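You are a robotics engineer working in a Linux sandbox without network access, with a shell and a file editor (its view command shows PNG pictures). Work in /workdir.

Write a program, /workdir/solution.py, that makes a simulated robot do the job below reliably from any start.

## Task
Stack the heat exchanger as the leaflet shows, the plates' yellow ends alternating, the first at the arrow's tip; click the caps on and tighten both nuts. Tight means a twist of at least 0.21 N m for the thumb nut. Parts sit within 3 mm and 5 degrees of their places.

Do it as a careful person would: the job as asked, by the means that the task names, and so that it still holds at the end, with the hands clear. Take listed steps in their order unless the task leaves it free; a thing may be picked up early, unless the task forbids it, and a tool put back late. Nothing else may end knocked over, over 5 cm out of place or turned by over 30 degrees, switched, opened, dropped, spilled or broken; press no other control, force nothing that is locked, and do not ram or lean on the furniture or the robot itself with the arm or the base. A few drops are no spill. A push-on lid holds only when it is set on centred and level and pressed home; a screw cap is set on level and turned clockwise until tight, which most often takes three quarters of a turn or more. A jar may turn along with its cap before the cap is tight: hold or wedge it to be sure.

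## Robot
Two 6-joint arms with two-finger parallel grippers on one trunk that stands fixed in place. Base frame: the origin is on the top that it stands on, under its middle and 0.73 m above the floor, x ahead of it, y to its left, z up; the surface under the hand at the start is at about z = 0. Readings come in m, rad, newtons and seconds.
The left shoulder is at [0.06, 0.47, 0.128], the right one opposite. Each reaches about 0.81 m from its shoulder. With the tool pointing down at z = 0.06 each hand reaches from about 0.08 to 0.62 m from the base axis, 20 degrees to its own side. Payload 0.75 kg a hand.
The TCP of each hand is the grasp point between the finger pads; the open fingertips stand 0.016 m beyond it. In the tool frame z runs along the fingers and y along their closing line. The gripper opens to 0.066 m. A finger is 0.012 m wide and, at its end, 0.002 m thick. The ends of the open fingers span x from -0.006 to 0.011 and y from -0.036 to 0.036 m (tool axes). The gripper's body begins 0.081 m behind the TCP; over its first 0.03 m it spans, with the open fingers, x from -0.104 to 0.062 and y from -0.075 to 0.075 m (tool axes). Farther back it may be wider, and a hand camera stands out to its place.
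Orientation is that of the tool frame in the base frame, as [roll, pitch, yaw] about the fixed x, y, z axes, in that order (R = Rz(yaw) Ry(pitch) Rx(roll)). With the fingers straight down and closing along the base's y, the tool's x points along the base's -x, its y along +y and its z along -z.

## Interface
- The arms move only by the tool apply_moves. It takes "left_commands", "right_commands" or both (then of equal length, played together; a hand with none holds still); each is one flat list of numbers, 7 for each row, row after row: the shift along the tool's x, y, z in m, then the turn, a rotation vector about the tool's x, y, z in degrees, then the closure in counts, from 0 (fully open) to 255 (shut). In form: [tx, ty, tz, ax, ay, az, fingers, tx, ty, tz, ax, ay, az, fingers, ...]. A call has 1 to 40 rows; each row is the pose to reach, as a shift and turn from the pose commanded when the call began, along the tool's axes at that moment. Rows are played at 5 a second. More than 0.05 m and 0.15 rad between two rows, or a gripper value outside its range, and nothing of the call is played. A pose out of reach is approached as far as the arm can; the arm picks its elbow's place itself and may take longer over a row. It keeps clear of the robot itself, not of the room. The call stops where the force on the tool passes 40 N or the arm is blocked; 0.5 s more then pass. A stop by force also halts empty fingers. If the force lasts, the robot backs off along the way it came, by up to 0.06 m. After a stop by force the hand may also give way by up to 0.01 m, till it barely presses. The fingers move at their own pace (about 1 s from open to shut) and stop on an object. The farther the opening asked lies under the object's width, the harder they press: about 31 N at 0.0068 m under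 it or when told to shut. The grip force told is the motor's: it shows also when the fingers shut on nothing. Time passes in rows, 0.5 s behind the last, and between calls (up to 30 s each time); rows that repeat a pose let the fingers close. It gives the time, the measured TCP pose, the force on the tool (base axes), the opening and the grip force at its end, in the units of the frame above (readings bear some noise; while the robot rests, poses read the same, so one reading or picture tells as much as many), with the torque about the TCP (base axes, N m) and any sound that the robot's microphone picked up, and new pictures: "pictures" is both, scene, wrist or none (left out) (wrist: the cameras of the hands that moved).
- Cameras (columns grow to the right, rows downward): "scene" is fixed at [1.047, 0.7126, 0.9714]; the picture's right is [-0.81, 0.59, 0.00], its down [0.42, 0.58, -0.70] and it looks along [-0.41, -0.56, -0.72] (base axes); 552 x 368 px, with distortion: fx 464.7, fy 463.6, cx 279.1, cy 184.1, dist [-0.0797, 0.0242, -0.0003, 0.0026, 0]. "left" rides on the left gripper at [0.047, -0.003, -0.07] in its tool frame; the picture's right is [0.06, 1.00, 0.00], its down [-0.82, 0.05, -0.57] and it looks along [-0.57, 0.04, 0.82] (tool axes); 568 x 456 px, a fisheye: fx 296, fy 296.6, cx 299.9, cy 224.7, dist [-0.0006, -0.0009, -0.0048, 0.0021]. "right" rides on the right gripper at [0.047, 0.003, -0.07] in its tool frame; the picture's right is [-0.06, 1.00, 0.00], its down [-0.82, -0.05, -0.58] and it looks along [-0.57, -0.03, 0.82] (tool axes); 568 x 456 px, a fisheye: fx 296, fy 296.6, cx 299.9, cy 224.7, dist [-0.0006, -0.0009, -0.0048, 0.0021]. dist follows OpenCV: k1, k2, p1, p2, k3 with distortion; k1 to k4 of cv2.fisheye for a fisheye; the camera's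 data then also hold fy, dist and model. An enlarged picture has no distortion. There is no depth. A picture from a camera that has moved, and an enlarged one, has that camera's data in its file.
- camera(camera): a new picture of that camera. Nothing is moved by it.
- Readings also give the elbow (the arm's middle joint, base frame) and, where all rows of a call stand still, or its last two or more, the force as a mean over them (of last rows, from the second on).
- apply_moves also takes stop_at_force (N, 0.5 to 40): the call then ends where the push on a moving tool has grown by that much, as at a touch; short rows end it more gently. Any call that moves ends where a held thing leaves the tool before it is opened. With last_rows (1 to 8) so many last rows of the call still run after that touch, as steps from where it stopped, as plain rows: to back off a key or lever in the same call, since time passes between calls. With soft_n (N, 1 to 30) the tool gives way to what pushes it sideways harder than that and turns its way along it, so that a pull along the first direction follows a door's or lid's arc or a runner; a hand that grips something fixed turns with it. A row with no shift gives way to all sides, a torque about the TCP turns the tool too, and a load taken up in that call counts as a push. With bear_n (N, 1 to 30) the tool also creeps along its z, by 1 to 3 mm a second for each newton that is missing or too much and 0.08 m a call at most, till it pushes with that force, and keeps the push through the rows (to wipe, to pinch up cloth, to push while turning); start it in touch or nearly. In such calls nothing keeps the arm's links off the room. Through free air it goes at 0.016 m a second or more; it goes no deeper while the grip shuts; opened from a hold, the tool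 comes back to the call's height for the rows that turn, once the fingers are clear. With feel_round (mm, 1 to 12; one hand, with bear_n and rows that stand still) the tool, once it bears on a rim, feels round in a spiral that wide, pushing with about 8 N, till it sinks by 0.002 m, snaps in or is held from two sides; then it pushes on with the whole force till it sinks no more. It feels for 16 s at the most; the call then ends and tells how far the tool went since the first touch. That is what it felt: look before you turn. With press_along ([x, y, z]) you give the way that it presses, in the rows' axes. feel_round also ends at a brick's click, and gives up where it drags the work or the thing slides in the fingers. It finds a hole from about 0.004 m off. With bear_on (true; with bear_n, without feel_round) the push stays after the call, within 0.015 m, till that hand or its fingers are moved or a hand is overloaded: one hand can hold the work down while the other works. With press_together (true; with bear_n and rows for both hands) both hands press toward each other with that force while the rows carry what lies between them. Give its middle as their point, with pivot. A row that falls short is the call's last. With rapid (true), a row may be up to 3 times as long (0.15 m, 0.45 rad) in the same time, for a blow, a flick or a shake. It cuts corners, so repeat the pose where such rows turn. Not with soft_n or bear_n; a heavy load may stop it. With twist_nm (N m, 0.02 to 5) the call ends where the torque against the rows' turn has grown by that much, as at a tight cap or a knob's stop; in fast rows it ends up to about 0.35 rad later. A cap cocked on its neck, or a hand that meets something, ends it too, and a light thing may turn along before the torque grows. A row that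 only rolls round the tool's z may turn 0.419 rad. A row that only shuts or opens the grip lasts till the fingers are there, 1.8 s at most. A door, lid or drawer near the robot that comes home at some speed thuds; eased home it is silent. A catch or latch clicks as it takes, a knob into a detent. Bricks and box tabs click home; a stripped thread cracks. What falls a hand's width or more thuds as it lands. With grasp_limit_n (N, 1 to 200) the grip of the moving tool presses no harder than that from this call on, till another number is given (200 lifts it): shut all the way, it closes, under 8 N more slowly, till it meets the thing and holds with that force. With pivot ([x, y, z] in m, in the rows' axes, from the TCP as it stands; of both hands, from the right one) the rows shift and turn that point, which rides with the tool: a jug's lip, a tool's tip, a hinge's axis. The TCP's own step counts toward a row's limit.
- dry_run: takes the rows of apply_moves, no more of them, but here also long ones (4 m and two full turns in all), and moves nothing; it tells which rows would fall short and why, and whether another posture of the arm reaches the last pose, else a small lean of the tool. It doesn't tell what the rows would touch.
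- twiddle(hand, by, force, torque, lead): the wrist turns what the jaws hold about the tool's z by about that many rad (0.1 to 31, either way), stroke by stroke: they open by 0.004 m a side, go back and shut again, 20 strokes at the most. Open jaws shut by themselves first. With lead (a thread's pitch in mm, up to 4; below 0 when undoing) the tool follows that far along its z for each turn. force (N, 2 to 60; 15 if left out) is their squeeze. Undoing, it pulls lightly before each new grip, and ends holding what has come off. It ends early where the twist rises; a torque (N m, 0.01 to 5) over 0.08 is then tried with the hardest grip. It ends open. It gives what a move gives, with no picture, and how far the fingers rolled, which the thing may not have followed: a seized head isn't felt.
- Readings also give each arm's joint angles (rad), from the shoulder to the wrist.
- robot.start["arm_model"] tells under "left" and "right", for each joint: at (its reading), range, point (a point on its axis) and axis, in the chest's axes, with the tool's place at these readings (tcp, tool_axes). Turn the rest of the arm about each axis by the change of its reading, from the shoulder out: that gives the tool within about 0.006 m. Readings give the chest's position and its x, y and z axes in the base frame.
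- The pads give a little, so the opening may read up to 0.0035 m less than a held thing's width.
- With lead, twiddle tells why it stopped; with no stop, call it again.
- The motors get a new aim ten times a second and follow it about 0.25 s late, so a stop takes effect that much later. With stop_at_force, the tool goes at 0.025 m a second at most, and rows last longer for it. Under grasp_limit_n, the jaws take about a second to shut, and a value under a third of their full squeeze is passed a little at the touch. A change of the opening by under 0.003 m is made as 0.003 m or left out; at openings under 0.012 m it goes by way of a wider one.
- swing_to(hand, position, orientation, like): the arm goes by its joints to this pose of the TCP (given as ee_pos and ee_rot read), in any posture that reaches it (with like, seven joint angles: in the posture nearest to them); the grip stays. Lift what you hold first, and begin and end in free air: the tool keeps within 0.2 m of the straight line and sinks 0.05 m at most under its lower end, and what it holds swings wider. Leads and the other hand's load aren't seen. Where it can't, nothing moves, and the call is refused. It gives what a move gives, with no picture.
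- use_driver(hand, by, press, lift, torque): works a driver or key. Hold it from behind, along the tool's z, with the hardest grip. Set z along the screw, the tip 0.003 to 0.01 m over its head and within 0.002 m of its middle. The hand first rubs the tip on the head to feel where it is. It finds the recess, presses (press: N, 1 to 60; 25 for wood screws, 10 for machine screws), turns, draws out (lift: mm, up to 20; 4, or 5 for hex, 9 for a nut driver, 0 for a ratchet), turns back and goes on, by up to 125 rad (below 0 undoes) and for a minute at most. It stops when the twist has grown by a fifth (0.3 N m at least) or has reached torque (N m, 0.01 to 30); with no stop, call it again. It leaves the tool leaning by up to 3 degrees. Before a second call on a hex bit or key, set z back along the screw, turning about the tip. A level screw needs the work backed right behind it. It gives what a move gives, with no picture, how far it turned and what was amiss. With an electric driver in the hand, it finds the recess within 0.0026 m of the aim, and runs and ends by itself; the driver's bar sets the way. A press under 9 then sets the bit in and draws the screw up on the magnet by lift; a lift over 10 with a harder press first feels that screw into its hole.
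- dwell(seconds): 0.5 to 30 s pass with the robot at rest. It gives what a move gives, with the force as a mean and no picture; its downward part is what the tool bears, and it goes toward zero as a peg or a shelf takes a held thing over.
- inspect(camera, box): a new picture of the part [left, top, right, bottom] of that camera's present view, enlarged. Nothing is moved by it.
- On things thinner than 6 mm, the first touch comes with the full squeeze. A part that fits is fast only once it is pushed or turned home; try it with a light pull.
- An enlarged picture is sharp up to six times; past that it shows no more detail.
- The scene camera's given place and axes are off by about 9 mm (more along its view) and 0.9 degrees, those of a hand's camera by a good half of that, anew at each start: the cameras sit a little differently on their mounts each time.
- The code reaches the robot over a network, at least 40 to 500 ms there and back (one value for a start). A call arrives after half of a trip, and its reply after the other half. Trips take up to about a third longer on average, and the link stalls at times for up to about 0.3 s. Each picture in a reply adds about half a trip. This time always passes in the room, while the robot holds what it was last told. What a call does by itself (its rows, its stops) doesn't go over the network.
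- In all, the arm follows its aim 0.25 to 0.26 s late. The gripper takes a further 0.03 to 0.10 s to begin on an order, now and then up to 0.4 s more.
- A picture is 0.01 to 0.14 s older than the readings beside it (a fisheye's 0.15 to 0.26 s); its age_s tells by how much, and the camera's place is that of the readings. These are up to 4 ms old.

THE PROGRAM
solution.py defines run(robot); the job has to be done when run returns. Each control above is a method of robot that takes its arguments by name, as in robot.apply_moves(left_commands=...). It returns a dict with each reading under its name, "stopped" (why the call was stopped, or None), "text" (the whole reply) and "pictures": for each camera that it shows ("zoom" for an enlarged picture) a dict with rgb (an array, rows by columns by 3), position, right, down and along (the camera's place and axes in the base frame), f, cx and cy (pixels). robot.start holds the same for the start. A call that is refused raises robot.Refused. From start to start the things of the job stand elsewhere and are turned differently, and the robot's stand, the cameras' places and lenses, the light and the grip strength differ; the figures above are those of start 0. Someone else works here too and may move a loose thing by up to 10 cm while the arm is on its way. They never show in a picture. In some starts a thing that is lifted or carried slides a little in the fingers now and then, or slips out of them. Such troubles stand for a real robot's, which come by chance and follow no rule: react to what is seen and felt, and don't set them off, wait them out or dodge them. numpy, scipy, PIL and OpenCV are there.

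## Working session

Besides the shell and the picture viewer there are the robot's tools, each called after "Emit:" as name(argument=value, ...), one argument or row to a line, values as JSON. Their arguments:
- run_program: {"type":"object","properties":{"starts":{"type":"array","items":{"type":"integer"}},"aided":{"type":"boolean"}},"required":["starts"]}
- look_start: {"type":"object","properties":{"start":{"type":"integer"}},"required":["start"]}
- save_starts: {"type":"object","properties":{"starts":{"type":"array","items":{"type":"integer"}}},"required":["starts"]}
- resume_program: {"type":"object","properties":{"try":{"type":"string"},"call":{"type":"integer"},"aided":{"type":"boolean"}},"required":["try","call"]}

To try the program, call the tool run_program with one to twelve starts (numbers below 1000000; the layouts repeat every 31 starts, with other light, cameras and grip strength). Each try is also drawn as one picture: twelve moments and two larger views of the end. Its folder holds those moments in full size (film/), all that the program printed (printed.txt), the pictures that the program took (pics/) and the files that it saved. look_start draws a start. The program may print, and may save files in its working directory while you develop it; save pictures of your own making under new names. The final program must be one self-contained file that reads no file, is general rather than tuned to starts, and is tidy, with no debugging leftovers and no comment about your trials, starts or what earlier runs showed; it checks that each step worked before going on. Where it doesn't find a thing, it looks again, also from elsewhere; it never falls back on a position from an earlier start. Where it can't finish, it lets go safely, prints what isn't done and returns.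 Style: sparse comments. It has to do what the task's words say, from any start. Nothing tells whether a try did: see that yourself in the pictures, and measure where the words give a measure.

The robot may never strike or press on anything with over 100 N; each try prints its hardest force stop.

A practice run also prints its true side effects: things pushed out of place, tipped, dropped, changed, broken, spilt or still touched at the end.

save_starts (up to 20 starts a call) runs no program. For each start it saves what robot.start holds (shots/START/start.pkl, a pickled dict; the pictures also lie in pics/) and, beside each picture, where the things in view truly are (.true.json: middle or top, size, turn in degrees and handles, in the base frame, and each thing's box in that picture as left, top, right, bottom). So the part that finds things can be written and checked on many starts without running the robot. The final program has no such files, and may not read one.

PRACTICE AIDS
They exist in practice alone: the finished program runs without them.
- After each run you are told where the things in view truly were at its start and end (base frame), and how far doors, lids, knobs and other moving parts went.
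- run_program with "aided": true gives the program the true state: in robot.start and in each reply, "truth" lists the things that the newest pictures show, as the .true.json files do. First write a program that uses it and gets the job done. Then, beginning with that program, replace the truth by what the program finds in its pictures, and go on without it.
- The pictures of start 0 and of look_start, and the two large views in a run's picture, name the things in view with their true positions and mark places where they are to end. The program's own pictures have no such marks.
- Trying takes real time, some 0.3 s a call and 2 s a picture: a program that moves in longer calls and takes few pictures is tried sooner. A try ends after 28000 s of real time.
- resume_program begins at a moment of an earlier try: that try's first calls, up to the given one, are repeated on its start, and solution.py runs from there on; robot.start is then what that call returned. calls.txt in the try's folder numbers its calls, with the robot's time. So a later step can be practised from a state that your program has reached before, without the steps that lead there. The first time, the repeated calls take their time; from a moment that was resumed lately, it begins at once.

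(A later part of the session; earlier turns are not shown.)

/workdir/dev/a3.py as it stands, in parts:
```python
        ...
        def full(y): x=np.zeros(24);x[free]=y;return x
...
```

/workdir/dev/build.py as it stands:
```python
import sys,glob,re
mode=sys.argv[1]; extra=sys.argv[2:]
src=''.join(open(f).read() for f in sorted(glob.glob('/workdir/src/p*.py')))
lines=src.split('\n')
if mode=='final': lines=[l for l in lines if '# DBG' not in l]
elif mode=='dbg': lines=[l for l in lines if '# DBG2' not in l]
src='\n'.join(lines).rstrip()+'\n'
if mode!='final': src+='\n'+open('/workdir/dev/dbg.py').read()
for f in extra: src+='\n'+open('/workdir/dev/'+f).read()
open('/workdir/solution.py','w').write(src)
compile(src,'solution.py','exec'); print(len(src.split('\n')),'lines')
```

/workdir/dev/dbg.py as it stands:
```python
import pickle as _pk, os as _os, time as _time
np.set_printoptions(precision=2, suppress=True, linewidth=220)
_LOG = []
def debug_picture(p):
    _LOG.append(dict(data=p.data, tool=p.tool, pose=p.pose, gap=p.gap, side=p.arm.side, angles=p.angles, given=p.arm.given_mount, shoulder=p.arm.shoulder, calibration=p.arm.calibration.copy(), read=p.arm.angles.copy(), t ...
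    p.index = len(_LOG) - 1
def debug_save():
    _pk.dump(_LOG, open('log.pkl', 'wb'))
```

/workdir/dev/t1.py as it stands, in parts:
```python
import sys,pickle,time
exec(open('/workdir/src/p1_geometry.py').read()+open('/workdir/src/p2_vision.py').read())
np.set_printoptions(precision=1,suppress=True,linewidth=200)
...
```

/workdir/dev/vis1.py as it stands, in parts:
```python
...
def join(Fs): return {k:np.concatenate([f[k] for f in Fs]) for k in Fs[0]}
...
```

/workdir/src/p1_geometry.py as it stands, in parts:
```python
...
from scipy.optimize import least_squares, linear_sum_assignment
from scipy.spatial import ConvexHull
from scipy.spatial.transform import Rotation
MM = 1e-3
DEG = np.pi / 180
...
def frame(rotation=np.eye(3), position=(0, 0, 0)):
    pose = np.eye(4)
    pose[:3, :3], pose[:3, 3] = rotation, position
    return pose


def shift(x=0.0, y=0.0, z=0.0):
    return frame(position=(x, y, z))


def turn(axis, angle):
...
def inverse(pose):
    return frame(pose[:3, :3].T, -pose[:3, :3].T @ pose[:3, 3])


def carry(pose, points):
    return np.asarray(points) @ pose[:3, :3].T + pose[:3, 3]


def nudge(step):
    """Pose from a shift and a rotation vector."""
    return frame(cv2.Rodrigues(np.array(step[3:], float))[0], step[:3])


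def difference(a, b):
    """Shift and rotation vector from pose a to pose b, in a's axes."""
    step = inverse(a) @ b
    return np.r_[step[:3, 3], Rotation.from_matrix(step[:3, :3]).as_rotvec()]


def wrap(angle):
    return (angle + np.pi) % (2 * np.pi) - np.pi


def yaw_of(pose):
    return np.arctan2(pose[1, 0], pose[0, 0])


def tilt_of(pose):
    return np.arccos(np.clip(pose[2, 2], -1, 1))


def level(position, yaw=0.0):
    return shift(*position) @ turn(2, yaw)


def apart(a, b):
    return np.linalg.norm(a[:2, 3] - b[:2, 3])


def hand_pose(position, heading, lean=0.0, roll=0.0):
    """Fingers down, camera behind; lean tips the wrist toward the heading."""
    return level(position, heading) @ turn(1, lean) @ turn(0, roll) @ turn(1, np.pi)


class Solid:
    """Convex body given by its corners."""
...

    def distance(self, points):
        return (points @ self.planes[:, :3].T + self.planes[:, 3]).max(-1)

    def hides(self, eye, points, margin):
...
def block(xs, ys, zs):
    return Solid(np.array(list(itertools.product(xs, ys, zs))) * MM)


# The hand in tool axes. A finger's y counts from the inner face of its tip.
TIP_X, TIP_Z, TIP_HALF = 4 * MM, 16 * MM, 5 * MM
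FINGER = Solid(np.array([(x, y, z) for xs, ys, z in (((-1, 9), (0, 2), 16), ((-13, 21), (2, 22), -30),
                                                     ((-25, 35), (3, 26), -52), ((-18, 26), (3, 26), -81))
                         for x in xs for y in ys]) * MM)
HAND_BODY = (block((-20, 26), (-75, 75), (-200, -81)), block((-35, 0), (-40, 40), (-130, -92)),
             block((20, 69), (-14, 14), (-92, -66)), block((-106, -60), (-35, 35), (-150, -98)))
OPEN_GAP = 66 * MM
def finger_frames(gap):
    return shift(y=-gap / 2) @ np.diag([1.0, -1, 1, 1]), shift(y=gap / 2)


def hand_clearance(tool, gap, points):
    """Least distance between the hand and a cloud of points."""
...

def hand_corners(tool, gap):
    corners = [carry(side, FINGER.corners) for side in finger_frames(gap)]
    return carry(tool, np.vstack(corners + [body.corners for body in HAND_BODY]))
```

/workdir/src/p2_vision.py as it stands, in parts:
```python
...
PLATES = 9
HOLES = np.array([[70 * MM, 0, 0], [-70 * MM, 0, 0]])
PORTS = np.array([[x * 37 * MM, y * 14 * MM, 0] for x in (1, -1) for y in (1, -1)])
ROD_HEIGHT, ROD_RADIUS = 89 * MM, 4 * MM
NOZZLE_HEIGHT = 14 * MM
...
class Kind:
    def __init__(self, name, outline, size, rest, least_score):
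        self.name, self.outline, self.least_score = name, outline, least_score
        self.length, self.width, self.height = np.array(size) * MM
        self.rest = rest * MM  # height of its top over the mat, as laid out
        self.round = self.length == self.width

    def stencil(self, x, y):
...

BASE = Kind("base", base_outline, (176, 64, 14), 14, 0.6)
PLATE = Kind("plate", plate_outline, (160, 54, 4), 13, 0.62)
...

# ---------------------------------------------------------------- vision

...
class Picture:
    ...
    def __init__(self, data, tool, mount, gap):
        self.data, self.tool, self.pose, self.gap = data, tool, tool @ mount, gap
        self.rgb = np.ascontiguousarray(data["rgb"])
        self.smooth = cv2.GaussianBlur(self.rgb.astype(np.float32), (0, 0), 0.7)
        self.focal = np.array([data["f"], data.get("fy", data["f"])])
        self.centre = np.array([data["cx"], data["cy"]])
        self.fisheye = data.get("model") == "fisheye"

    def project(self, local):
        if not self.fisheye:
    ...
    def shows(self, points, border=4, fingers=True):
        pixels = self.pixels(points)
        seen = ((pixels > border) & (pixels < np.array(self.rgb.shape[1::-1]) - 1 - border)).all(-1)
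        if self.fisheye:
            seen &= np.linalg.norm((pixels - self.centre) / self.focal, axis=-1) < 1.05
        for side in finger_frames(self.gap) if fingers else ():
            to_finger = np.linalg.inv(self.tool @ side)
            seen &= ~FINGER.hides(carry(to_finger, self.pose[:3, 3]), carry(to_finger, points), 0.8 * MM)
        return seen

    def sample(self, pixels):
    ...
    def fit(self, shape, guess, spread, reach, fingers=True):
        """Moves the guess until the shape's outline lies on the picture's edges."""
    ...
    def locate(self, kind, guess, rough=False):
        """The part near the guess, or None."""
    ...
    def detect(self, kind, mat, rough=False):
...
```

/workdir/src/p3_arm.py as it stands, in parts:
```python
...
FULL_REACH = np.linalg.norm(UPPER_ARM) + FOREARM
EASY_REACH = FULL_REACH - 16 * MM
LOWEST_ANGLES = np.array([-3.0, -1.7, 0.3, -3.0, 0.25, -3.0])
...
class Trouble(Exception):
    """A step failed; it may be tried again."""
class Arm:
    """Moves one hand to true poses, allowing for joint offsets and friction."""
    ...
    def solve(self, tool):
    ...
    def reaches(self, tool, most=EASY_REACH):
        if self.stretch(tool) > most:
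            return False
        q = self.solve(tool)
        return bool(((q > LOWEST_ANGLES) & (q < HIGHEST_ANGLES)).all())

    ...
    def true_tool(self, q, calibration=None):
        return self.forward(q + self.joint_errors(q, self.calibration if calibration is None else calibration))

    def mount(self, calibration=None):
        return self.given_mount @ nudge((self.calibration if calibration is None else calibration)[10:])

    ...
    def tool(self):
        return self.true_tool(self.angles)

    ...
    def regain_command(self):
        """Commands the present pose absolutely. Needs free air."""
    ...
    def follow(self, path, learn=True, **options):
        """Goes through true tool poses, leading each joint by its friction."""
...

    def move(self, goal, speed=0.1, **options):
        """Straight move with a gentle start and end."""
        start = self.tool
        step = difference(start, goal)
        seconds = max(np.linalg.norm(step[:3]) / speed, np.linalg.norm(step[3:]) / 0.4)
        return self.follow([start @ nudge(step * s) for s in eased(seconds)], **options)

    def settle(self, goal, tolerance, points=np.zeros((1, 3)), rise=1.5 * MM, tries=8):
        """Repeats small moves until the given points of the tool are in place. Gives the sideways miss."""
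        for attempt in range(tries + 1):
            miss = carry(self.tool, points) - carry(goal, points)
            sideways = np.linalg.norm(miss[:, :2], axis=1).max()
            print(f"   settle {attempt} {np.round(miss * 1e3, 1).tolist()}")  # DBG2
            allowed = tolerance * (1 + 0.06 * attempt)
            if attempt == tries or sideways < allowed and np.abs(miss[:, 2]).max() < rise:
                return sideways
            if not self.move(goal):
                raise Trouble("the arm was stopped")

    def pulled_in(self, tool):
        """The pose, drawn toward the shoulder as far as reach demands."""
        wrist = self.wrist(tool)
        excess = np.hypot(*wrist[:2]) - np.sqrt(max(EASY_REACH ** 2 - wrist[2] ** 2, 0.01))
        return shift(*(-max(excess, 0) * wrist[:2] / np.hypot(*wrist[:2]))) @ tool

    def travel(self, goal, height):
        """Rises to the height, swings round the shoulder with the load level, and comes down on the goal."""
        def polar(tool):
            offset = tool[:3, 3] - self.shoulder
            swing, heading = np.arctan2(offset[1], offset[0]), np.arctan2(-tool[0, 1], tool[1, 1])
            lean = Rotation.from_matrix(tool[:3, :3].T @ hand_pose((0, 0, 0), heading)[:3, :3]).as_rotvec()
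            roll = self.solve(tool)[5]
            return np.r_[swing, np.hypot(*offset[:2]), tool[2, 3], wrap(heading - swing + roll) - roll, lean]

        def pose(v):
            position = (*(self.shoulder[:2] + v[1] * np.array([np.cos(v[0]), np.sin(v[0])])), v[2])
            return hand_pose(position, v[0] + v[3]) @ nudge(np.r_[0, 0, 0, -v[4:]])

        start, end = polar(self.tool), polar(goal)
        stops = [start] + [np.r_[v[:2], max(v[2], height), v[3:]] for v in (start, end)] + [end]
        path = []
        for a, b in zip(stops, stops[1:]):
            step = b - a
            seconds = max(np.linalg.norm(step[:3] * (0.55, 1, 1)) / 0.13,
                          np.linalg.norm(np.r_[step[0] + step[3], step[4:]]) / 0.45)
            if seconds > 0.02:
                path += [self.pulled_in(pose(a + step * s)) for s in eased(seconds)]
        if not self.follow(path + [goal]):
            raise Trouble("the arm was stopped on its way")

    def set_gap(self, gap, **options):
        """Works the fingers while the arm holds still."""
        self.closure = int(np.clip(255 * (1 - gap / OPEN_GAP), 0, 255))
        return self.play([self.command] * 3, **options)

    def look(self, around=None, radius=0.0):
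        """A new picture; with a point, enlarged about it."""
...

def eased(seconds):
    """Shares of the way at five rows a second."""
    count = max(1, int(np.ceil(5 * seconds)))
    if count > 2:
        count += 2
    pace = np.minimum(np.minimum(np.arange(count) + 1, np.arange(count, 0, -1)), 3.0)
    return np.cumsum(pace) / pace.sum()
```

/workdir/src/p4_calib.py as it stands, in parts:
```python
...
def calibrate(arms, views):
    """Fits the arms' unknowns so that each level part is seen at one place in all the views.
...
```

View /tmp/m.png

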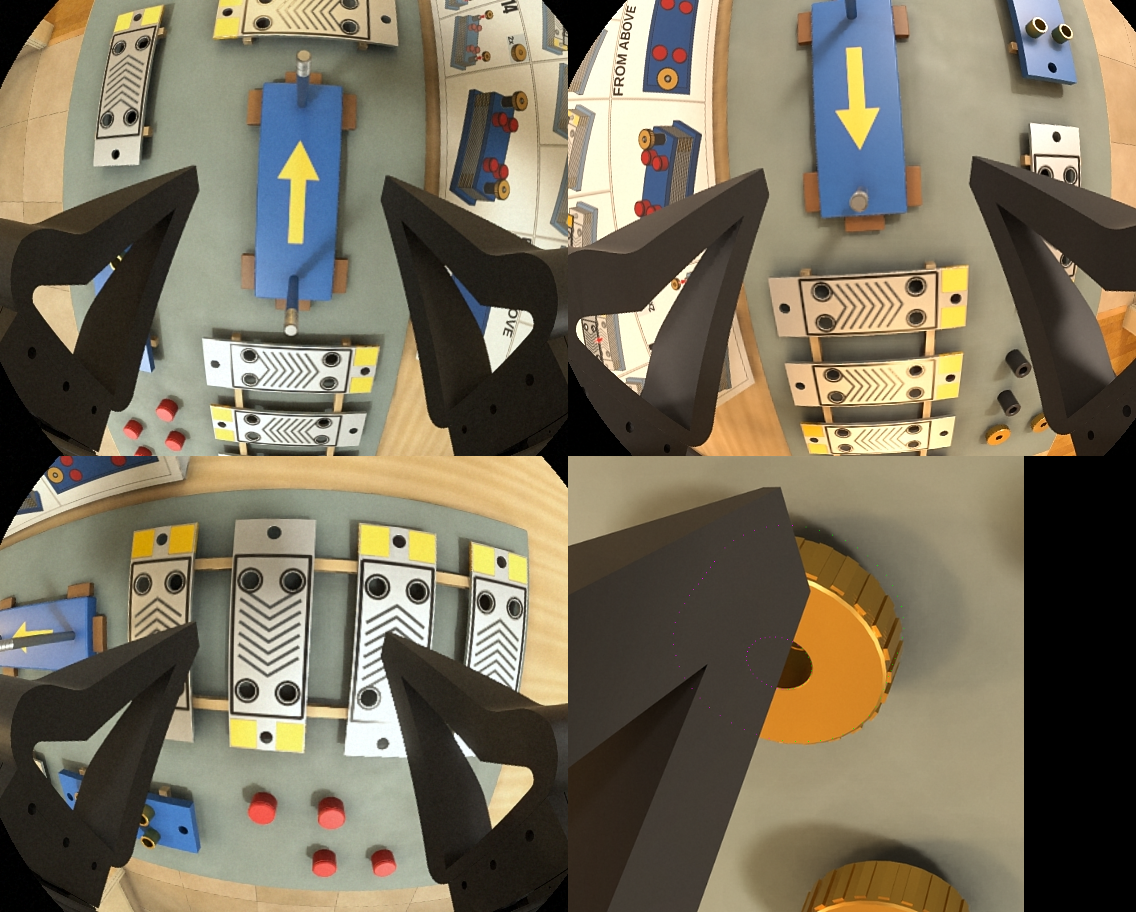

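```bash
cd /workdir; python3 - <<'E'
s=open('src/p1_geometry.py').read()
old=s[s.index("def hand_corners(tool, gap):"):]
new='''def hand_cloud(gap):
    fingers = [carry(side, FINGER.cloud(15 * MM)) for side in finger_frames(gap)]
    return np.vstack(fingers + [body.cloud(25 * MM) for body in HAND_BODY])


def headroom(body, obstacles, berth):
    """How far one cloud of points lies above those of another that are within the berth sideways."""
    near = cKDTree(body[:, :2]).sparse_distance_matrix(cKDTree(obstacles[:, :2]), berth, output_type="ndarray")
    return (body[near["i"], 2] - obstacles[near["j"], 2]).min(initial=1.0)

'''
s=s.replace(old,new).replace("from scipy.spatial import ConvexHull","from scipy.spatial import ConvexHull, cKDTree")
s=s.replace('''    def distance(self, points):''','''    def cloud(self, pitch):
        """Points on its edges and diagonals, about a pitch apart."""
        points = np.vstack([self.corners] + [np.linspace(a, b, int(np.linalg.norm(b - a) / pitch) + 2)
                                             for a, b in itertools.combinations(self.corners, 2)])
        return points[np.unique((points / (0.7 * pitch)).round(), axis=0, return_index=True)[1]]

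    def distance(self, points):''')
s=s.replace('''# The hand in tool axes.''','''def drum(radius, low, high, centre=(0, 0, 0)):
    angles = np.arange(12) * np.pi / 6
    return Solid(np.add(centre, [(radius * np.cos(a), radius * np.sin(a), z) for a in angles for z in (low, high)]))


# The hand in tool axes.''')
open('src/p1_geometry.py','w').write(s)

s=open('src/p2_vision.py').read()
s=s.replace('''    def __init__(self, name, outline, size, rest, least_score):
''','''    def __init__(self, name, outline, size, rest, depth, least_score, posts=()):
''')
s=s.replace('''        self.round = self.length == self.width
''','''        self.depth = depth * MM  # how far under its top the fingertips go
        self.round = self.length == self.width
        x, y = size[0] / 2, size[1] / 2
        self.solid = drum(x * MM, -self.height, 0) if self.round else block((-x, x), (-y, y), (-size[2], 0))
        self.cloud = np.vstack([self.solid.cloud(5 * MM)] + [post.cloud(4 * MM) for post in posts])
''')
old=s[s.index('BASE = Kind('):s.index('# ---------------------------------------------------------------- vision')]
new='''BASE = Kind("base", base_outline, (176, 64, 14), 14, 0, 0.6, [drum(ROD_RADIUS, 0, ROD_HEIGHT, hole) for hole in HOLES])
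PLATE = Kind("plate", plate_outline, (160, 54, 4), 13, 5, 0.62)
COVER = Kind("cover", cover_outline, (160, 54, 10), 19, 9, 0.6, [drum(7.5 * MM, 0, NOZZLE_HEIGHT, port) for port in PORTS])
CAP = Kind("cap", cap_outline, (22, 22, 18), 18, 10, 0.7)
SLEEVE = Kind("sleeve", sleeve_outline, (18, 18, 26), 26, 9, 0.7)
NUT = Kind("nut", nut_outline, (29, 29, 14), 14, 11, 0.6)


'''
s=s.replace(old,new)
s=s.replace('''        self.fisheye = data.get("model") == "fisheye"
''','''        self.fisheye = data.get("model") == "fisheye"
        self.screens = []  # solids in the way, each with its pose
''')
s=s.replace('''        for side in finger_frames(self.gap) if fingers else ():
            to_finger = np.linalg.inv(self.tool @ side)
            seen &= ~FINGER.hides(carry(to_finger, self.pose[:3, 3]), carry(to_finger, points), 0.8 * MM)
        return seen
''','''        for solid, pose in self.screens + [(FINGER, self.tool @ side) for side in finger_frames(self.gap) if fingers]:
            seen &= ~solid.hides(carry(inverse(pose), self.pose[:3, 3]), carry(inverse(pose), points), 0.8 * MM)
        return seen
''')
open('src/p2_vision.py','w').write(s)

s=open('src/p3_arm.py').read()
old=s[s.index("    def travel(self, goal, height):"):s.index("    def set_gap(")]
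new='''    def route(self, goal):
        """Poses that swing round the shoulder to the goal without tipping a load."""
        def polar(tool):
            offset = tool[:3, 3] - self.shoulder
            swing, heading = np.arctan2(offset[1], offset[0]), np.arctan2(-tool[0, 1], tool[1, 1])
            lean = Rotation.from_matrix(tool[:3, :3].T @ hand_pose((0, 0, 0), heading)[:3, :3]).as_rotvec()
            roll = self.solve(tool)[5]
            return np.r_[swing, np.hypot(*offset[:2]), tool[2, 3], wrap(heading - swing + roll) - roll, lean]

        def pose(v):
            position = (*(self.shoulder[:2] + v[1] * np.array([np.cos(v[0]), np.sin(v[0])])), v[2])
            return hand_pose(position, v[0] + v[3]) @ nudge(np.r_[0, 0, 0, -v[4:]])

        start = polar(self.tool)
        step = polar(goal) - start
        seconds = max(np.linalg.norm(step[:3] * (0.55, 1, 1)) / 0.12, np.linalg.norm(np.r_[step[0] + step[3], step[4:]]) / 0.45)
        return [pose(start + step * s) for s in np.r_[0, eased(seconds)]]

    def travel(self, goal, obstacles, load=np.empty((0, 3)), margin=15 * MM):
        """Goes to the goal, passing as low over the obstacles as the margin allows."""
        body, route = np.vstack([hand_cloud(self.gap), load]), self.route(goal)
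        heights = np.array([tool[2, 3] + max(0, margin - headroom(carry(tool, body), obstacles, 30 * MM)) for tool in route])
        rows = np.arange(len(route))
        heights = (heights - 12 * MM * np.maximum(np.abs(rows[:, None] - rows) - 1, 0)).max(1)
        route = [self.pulled_in(shift(z=height - tool[2, 3]) @ tool) for tool, height in zip(route, heights)]
        if not self.follow(straight(self.tool, route[0]) + route[1:] + straight(route[-1], goal)):
            raise Trouble(f"the {self.side} arm was stopped on its way")

'''
s=s.replace(old,new)
old=s[s.index("    def move(self, goal, speed"):s.index("    def settle(")]
new='''    def move(self, goal, speed=0.1, **options):
        return self.follow(straight(self.tool, goal, speed), **options)

'''
s=s.replace(old,new)
s=s.replace('''def eased(seconds):''','''def straight(start, goal, speed=0.1):
    step = difference(start, goal)
    seconds = max(np.linalg.norm(step[:3]) / speed, np.linalg.norm(step[3:]) / 0.4)
    return [start @ nudge(step * s) for s in eased(seconds)]


def eased(seconds):''')
s=s.replace('''    """Shares of the way at five rows a second."""''','''    """Shares of the way at five rows a second, with a gentle start and end."""''')
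open('src/p3_arm.py','w').write(s)
E
cat > src/p5_job.py <<'E'

# ---------------------------------------------------------------- the job

# Views over the left half of the work area: TCP, heading, lean and roll. The right hand mirrors them.
LOOKOUTS = (((0.42, 0.42, 0.17), 0, 15, 0), ((0.46, 0.42, 0.17), -90, 0, 0), ((0.46, 0.26, 0.17), -90, 0, 0),
            ((0.46, 0.12, 0.17), -90, -12, 0), ((0.43, 0.24, 0.16), -45, 0, 15), ((0.44, 0.28, 0.16), 0, 25, 0),
            ((0.43, 0.28, 0.16), 45, 0, -15), ((0.42, 0.04, 0.16), 90, 25, 0), ((0.52, 0.20, 0.16), 90, 30, 0),
            ((0.46, 0.30, 0.16), 150, -10, 0), ((0.45, 0.33, 0.16), 90, 10, 0))
PARKING = (0.38, 0.42, 0.2)
LOOSE_KINDS = (PLATE, COVER, CAP, SLEEVE, NUT)
LOOK_HEIGHT = 45 * MM
TRIES = 5


class Part:
    def __init__(self, kind, pose):
        self.kind, self.pose = kind, pose

    @property
    def cloud(self):
        return carry(self.pose, self.kind.cloud)


class Grip:
    """A way to carry a part: the tool's pose in the part's frame when picking it and when placing it."""

    def __init__(self, cost, arm, part, pick, place):
        self.cost, self.arm, self.part, self.pick, self.place = cost, arm, part, pick, place


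def hold(kind, heading, lean, offset):
    return hand_pose((0, 0, -kind.depth), heading) @ shift(x=-offset) @ turn(1, lean) @ shift(-TIP_X, 0, -TIP_Z)


def raised(pose, height):
    return shift(z=height) @ pose


class Job:
    def __init__(self, robot):
        self.robot = robot
        self.arms = [Arm(robot, "left"), Arm(robot, "right")]
        self.mat = 0.01
        self.base = None
        self.loose, self.fitted = [], []

    # ---- knowing the table

    def obstacles(self, without=None):
        clouds = [part.cloud for part in self.loose + self.fitted if part is not without]
        if self.base:
            x, y, _ = self.base.pose[:3, 3]
            leaflet = [(x - 0.13 - z / 2, y + side, z) for z in np.arange(0, 0.28, 0.02) for side in np.arange(-0.26, 0.2, 0.02)]
            clouds += [self.base.cloud, leaflet]
        return np.vstack(clouds or [[(0, 0, 0)]])

    def park(self, arm):
        goal = hand_pose(np.multiply(PARKING, (1, arm.sign, 1)), 0)
        if np.linalg.norm(arm.tool[:3, 3] - goal[:3, 3]) > 0.06:
            arm.travel(goal, self.obstacles(), margin=30 * MM)

    def take_turn(self, arm):
        """Gets the other arm out of the way."""
        self.park(self.arms[self.arms.index(arm) - 1])

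    def tour(self, arm):
        self.take_turn(arm)
        for position, heading, lean, roll in LOOKOUTS:
            goal = hand_pose(np.multiply(position, (1, arm.sign, 1)), arm.sign * heading * DEG, lean * DEG, arm.sign * roll * DEG)
            arm.travel(arm.pulled_in(goal), self.obstacles())
            yield arm.look()

    def survey(self):
        for arm in self.arms:
            arm.regain_command()
        pictures = [picture for arm in self.arms for picture in self.tour(arm)]
        views = [(picture, kind, inverse(picture.pose) @ sighting.pose) for picture in pictures
                 for kind in (BASE, PLATE, COVER) for sighting in picture.detect(kind, self.mat, rough=True)]
        self.mat = calibrate(self.arms, views)
        for picture in pictures:
            picture.tool = picture.arm.true_tool(picture.angles)
            picture.pose = picture.tool @ picture.arm.mount()
        bases = [picture.pose @ local for picture, kind, local in views if kind is BASE]
        if len(bases) < 2:
            raise Trouble("the base wasn't found")
        self.base = Part(BASE, consensus(bases))
        self.take_stock(pictures)

    def take_stock(self, pictures):
        """Lists the loose parts that at least two of the pictures agree on."""
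        self.loose = []
        for kind in LOOSE_KINDS:
            poses = [sighting.pose for picture in pictures for sighting in self.loose_in(picture, kind)]
            while poses:
                group = [pose for pose in poses if apart(pose, poses[0]) < 10 * MM]
                poses = [pose for pose in poses if apart(pose, poses[0]) >= 10 * MM]
                print(f"   stock {kind.name} {show(consensus(group))} x{len(group)}")  # DBG
                if len(group) > 1:
                    self.loose.append(Part(kind, consensus(group)))

    def loose_in(self, picture, kind):
        return [sighting for sighting in picture.detect(kind, self.mat)
                if BASE.solid.distance(carry(inverse(self.base.pose), sighting.pose[:3, 3]) * (1, 1, 0) - 5 * MM * Z) > 0
                and -3 * MM < sighting.pose[2, 3] - self.mat - kind.height < 25 * MM]

    def refresh(self, picture, target):
        """Brings the list of loose parts up to date with a close view."""
        seen = []
        for part in list(self.loose):
            in_view = picture.shows(part.cloud).mean()
            if part is target or in_view > 0.7 and apart(part.pose, picture.pose) < 0.17:
                sighting = picture.locate(part.kind, part.pose)
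                if sighting:
                    print(f"   refresh {part.kind.name} {show(part.pose)} -> {show(sighting.pose)} s{sighting.score:.2f} v{sighting.share:.2f}")  # DBG2
                    part.pose = sighting.pose
                    seen.append(part)
                elif part is target:
                    self.loose.remove(part)
        for kind in LOOSE_KINDS:
            for sighting in self.loose_in(picture, kind):
                if all(apart(sighting.pose, part.pose) > 0.7 * kind.width for part in self.loose if part.kind is kind):
                    print(f"   new {kind.name} {show(sighting.pose)} s{sighting.score:.2f}")  # DBG
                    self.loose.append(Part(kind, sighting.pose))

    # ---- planning

    def strain(self, arm, tool, lift, gap, obstacles):
        """How awkward it is to come down to the pose from that high; infinite if it can't be done."""
        if not (arm.reaches(tool, FAR_REACH) and arm.reaches(raised(tool, lift), FAR_REACH)):
            return np.inf
        room = hand_clearance(tool, gap, obstacles)
        if room < 1 * MM:
            return np.inf
        stretch = max(arm.stretch(tool), arm.stretch(raised(tool, lift)))
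        return max(stretch - 0.58, 0) / MM + 3 * max(7 - room / MM, 0) + 2 * abs(arm.solve(tool)[5]) ** 2

    def grips(self, parts, seat, lift, arms=None):
        """The best grip for each part that can be brought to the seat."""
        kind, best = parts[0].kind, {}
        headings = np.arange(0, 360, 15 if kind.round else 180) * DEG
        offsets = [0] if kind.round else [0, 10 * MM, 20 * MM]
        around = {part: self.obstacles(without=part) for part in parts}
        at_seat = np.vstack([part.cloud for part in self.fitted] + [self.base.cloud, around[parts[0]]])
        for arm, lean, offset in itertools.product(arms or self.arms, np.arange(0, 44, 4) * DEG, offsets):
            holds = [hold(kind, heading, lean, offset) for heading in headings]
            placing = np.array([self.strain(arm, raised(seat, 5 * MM) @ h, lift, kind.width + 4 * MM, at_seat) for h in holds])
            if np.isinf(placing).all():
                continue
            for part in parts:
                picking = np.array([self.strain(arm, part.pose @ h, 25 * MM, kind.width + 10 * MM, around[part]) for h in holds])
                i, j = (np.argmin(picking + placing),) * 2 if kind is PLATE else (picking.argmin(), placing.argmin())
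                cost = picking[i] + placing[j] + 0.7 * lean / DEG + 0.6 * offset / MM
                if cost < (best[part].cost if part in best else np.inf):
                    best[part] = Grip(cost, arm, part, holds[i], holds[j])
        return best

    def plate_seat(self, layer):
        return self.base.pose @ level((0, 0, (layer + 1) * PLATE.height), layer % 2 * np.pi)

    def lift_over_rods(self, kind, seat):
        return self.base.pose[2, 3] + ROD_HEIGHT + kind.height + 8 * MM - seat[2, 3]

    def choose_plate(self, layer):
        """The grip for this layer that leaves the easiest work for the later ones."""
        plates = [part for part in self.loose if part.kind is PLATE]
        if not plates:
            return None
        seats = [self.plate_seat(k) for k in range(layer, min(layer + len(plates), PLATES))]
        options = [self.grips(plates, seat, self.lift_over_rods(PLATE, seat)) for seat in seats]
        costs = [[option[plate].cost * (1 - 0.01 * k) if plate in option else 1e3 * (1 + (k == 0)) for plate in plates]
                 for k, option in enumerate(options)]
        return options[0].get(plates[linear_sum_assignment(costs)[1][0]])

    # ---- handling

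    def pick(self, grip):
        """Takes the part and lifts it a little. Gives its pose in the tool's frame."""
        arm, part, kind = grip.arm, grip.part, grip.part.kind
        self.take_turn(arm)
        arm.set_gap(min(kind.width + 12 * MM, OPEN_GAP))
        planned = part.pose
        arm.travel(arm.pulled_in(raised(planned @ grip.pick, LOOK_HEIGHT)), self.obstacles())
        self.refresh(arm.look(), part)
        if part not in self.loose or apart(part.pose, planned) > 8 * MM:
            raise Trouble(f"the {kind.name} is no longer where it was")
        arm.move(raised(part.pose @ grip.pick, kind.depth + 6 * MM))
        sighting = arm.look().locate(kind, part.pose)
        if not sighting or apart(sighting.pose, part.pose) > 4 * MM:
            raise Trouble(f"the {kind.name} is no longer where it was")
        print(f"   before grip {show(part.pose)} -> {show(sighting.pose)} s{sighting.score:.2f} v{sighting.share:.2f}")  # DBG
        part.pose = sighting.pose
        goal = part.pose @ grip.pick
        arm.move(goal, speed=0.04)
        arm.settle(goal, 1 * MM, rise=0.8 * MM)
        arm.set_gap(0)
        print(f"   gripped gap {arm.gap * 1e3:.1f} force {arm.force}")  # DBG
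        if abs(arm.gap - kind.width + 1.5 * MM) > 3.5 * MM:
            raise Trouble(f"the fingers missed the {kind.name}")
        self.loose.remove(part)
        if not arm.move(raised(goal, 20 * MM), speed=0.05):
            raise Trouble(f"the {kind.name} didn't come up")
        return self.in_hand(arm, kind, inverse(grip.pick))

    def in_hand(self, arm, kind, guess):
        picture = arm.look()
        sighting = picture.locate(kind, picture.tool @ guess)
        if not sighting:
            raise Trouble(f"the {kind.name} isn't seen in the fingers")
        held = inverse(picture.tool) @ sighting.pose
        print(f"   in hand {np.round(difference(guess, held) * 1e3, 1)} s{sighting.score:.2f} v{sighting.share:.2f} gap {arm.gap * 1e3:.1f} force {arm.force}")  # DBG
        return held

    def sight_base(self, arm, held=None):
        """The base's pose as this arm sees it from where it is."""
        picture = arm.look()
        picture.screens = [(part.kind.solid, part.pose) for part in self.fitted]
        if held:
            picture.screens.append((held[0].solid, picture.tool @ held[1]))
        spread = np.r_[np.full(3, 4 * MM), 0.15 * DEG, 0.15 * DEG, 0.5 * DEG]
        sighting = picture.fit(base_outline, self.base.pose, spread, 2.5 * MM)
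        print(f"   base {np.round(difference(self.base.pose, sighting.pose) * 1e3, 1)} s{sighting.score:.2f} v{sighting.share:.2f}")  # DBG
        return sighting

    def thread_on(self, grip, held, seat):
        """Brings a plate or the cover over the rods, lowers it along them and lets go."""
        arm, kind = grip.arm, grip.part.kind
        held = held @ inverse(grip.pick @ inverse(grip.place)) @ np.eye(4) if False else held
        above = raised(seat, self.lift_over_rods(kind, seat) - 4 * MM)
        aside = shift(*(self.base.pose[:3, 1] * 42 * MM * np.sign(self.base.pose[:3, 1] @ arm.shoulder - self.base.pose[:3, 1] @ seat[:3, 3])))
        arm.travel(aside @ raised(above, 10 * MM) @ inverse(held), self.obstacles(), carry(held, kind.cloud))
        held = self.in_hand(arm, kind, held)
        seen = self.sight_base(arm, (kind, held)).pose
        correction = shift(*(seen[:3, 3] - self.base.pose[:3, 3])) 
        above, seat = correction @ above, correction @ seat
        arm.move(raised(above, 4 * MM) @ inverse(held))
        held = self.in_hand(arm, kind, held)
        arm.move(above @ inverse(held))
        arm.settle(above @ inverse(held), 0.5 * MM, carry(held, HOLES))
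        arm.move(raised(above, -12 * MM - kind.height) @ inverse(held), speed=0.02)
        print(f"   entered {np.round((carry(arm.tool @ held, HOLES) - carry(raised(above, -12 * MM - kind.height), HOLES)) * 1e3, 1).tolist()}")  # DBG
        now = self.in_hand(arm, kind, held)
        arm.move(raised(seat, 5 * MM) @ inverse(held), speed=0.04)
        print(f"   lowered {np.round((carry(arm.tool @ held, HOLES) - carry(raised(seat, 5 * MM), HOLES)) * 1e3, 1).tolist()}")  # DBG
        now = self.in_hand(arm, kind, held)
        arm.set_gap(OPEN_GAP)
        arm.move(raised(above, 10 * MM) @ inverse(held))
        sighting = arm.look().locate(kind, seat)
        print(f"   placed {sighting and np.round(difference(seat, sighting.pose) * 1e3, 1)} {sighting and sighting.score}")  # DBG
        self.fitted.append(Part(kind, seat))
        self.sight_base(arm)

    def stack_plate(self, layer):
        grip = self.choose_plate(layer)
        print(f"layer {layer}: {grip.arm.side} cost {grip.cost:.0f} {show(grip.part.pose)} lean {180 - tilt_of(grip.pick) / DEG:.0f}")  # DBG
        self.thread_on(grip, self.pick(grip), self.plate_seat(layer))


def consensus(poses):
    """The level pose in the middle of several sightings."""
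    yaws = np.array([yaw_of(pose) for pose in poses])
    yaw = yaws[np.abs(wrap(yaws[:, None] - yaws)).sum(1).argmin()]
    return level(np.median([pose[:3, 3] for pose in poses], axis=0), yaw)
E
sed -i 's/^EASY_REACH = FULL_REACH - 16 \* MM/EASY_REACH, FAR_REACH = FULL_REACH - 12 * MM, FULL_REACH - 5 * MM/' src/p3_arm.py
cat >> dev/dbg.py <<'E'
def show(p):
    return '[%s y%.1f t%.1f]'%(' '.join('%.1f'%v for v in p[:3,3]*1e3),yaw_of(p)/DEG,tilt_of(p)/DEG)
_KINDS = {k.name: k for k in (BASE,) + LOOSE_KINDS}
class _Counter:
    def __init__(s, robot): s._r, s.n = robot, 0; s.start, s.Refused = robot.start, robot.Refused
    def __getattr__(s, name):
        f = getattr(s._r, name)
        def g(**k):
            s.n += 1
            return f(**k)
        return g
def save_state(job, tag):
    def part(p): return (p.kind.name, p.pose)
    arms = [{k: v for k, v in a.__dict__.items() if k != 'robot'} for a in job.arms]
    rest = {k: v for k, v in job.__dict__.items() if k not in ('robot', 'arms', 'base', 'loose', 'fitted')}
    _pk.dump(dict(arms=arms, base=part(job.base), loose=[part(p) for p in job.loose], fitted=[part(p) for p in job.fitted], rest=rest), open(f'state_{tag}.pkl', 'wb'))
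    print(f'## state {tag} at call {job.robot.n} t={max(a.reply["time_s"] for a in job.arms)}')
def load_state(robot, path):
    d = _pk.load(open(path, 'rb')); job = Job.__new__(Job); job.robot = robot; job.arms = []
    for v in d['arms']:
        a = Arm.__new__(Arm); a.__dict__.update(v); a.robot = robot; job.arms.append(a)
    job.__dict__.update(d['rest']); mk = lambda t: Part(_KINDS[t[0]], t[1])
    job.base = mk(d['base']); job.loose = [mk(t) for t in d['loose']]; job.fitted = [mk(t) for t in d['fitted']]
    return job
import builtins as _b
_OUT = open('out.txt', 'w')
def print(*a, **k):
    _b.print(*a, **k, file=_OUT); _OUT.flush()
E
cat > dev/e6.py <<'E'
def run(robot):
    import traceback
    job=Job(_Counter(robot))
    try:
        t=_time.time();job.survey();print('survey',_time.time()-t);save_state(job,'survey')
        for k in range(9):
            t=_time.time();job.stack_plate(k);print('took',_time.time()-t);save_state(job,f'p{k}')
    except Exception: print(traceback.format_exc()); _b.print(traceback.format_exc()[-300:])
    debug_save()
E
python3 dev/build.py all e6.py
```

```text
1108 lines
```

Emit:
run_program(
  starts=[0],
)

```text
start 0: the program ran to its end; ended at 490 s after 257 calls; force stops 0; side effects: none; picture: runs/012_start0/film.png
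truly, at the start (base frame, m): chevron plate middle [0.415, -0.13, 0.023], turned 180.0 degrees; chevron plate middle [0.415, -0.213, 0.023], turned 180.0 degrees; chevron plate middle [0.415, -0.296, 0.023], turned 0.0 degrees; chevron plate middle [0.415, -0.379, 0.023], turned 180.0 degrees; chevron plate middle [0.415, 0.19, 0.023], turned 0.0 degrees; chevron plate middle [0.415, 0.273, 0.023], turned 180.0 degrees; chevron plate middle [0.415, 0.356, 0.023], turned 0.0 degrees; chevron plate middle [0.415, 0.439, 0.023], turned 0.0 degrees; chevron plate middle [0.58, -0.07, 0.023], turned 90.0 degrees; cover plate middle [0.58, 0.13, 0.033], turned 90.0 degrees; spacer sleeve middle [0.555, -0.21, 0.025], turned 90.0 degrees; spacer sleeve middle [0.555, -0.265, 0.025], turned 90.0 degrees; thumb nut middle [0.555, -0.325, 0.019], turned 90.0 degrees; thumb nut middle [0.617, -0.325, 0.019], turned 90.0 degrees; port cap middle [0.55, 0.27, 0.021], turned 90.0 degrees; port cap middle [0.55, 0.325, 0.021], turned 90.0 degrees
truly, at the end (base frame, m): chevron plate middle [0.414, 0.03, 0.048], turned -90.0 degrees; chevron plate middle [0.415, -0.213, 0.023], turned 180.0 degrees; chevron plate middle [0.415, 0.03, 0.04], turned -90.0 degrees; chevron plate middle [0.415, -0.379, 0.023], turned 180.0 degrees; chevron plate middle [0.415, 0.031, 0.044], turned 90.0 degrees; chevron plate middle [0.416, 0.03, 0.032], turned -90.0 degrees; chevron plate middle [0.415, 0.03, 0.036], turned 90.0 degrees; chevron plate middle [0.414, 0.031, 0.028], turned 90.0 degrees; chevron plate middle [0.415, 0.03, 0.052], turned 90.0 degrees; cover plate middle [0.58, 0.13, 0.033], turned 90.0 degrees; spacer sleeve middle [0.555, -0.21, 0.025], turned 90.0 degrees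; spacer sleeve middle [0.555, -0.265, 0.025], turned 90.0 degrees; thumb nut middle [0.555, -0.325, 0.019], turned 90.0 degrees; thumb nut middle [0.617, -0.325, 0.019], turned 90.0 degrees; port cap middle [0.55, 0.27, 0.021], turned 90.0 degrees; port cap middle [0.55, 0.325, 0.021], turned 90.0 degrees
n.py", line 1053, in stack_plate
    self.thread_on(grip, self.pick(grip), self.plate_seat(layer))
                         ~~~~~~~~~^^^^^^
  File "solution.py", line 983, in pick
    raise Trouble(f"the {kind.name} is no longer where it was")
<run_path>.Trouble: the plate is no longer where it was
```

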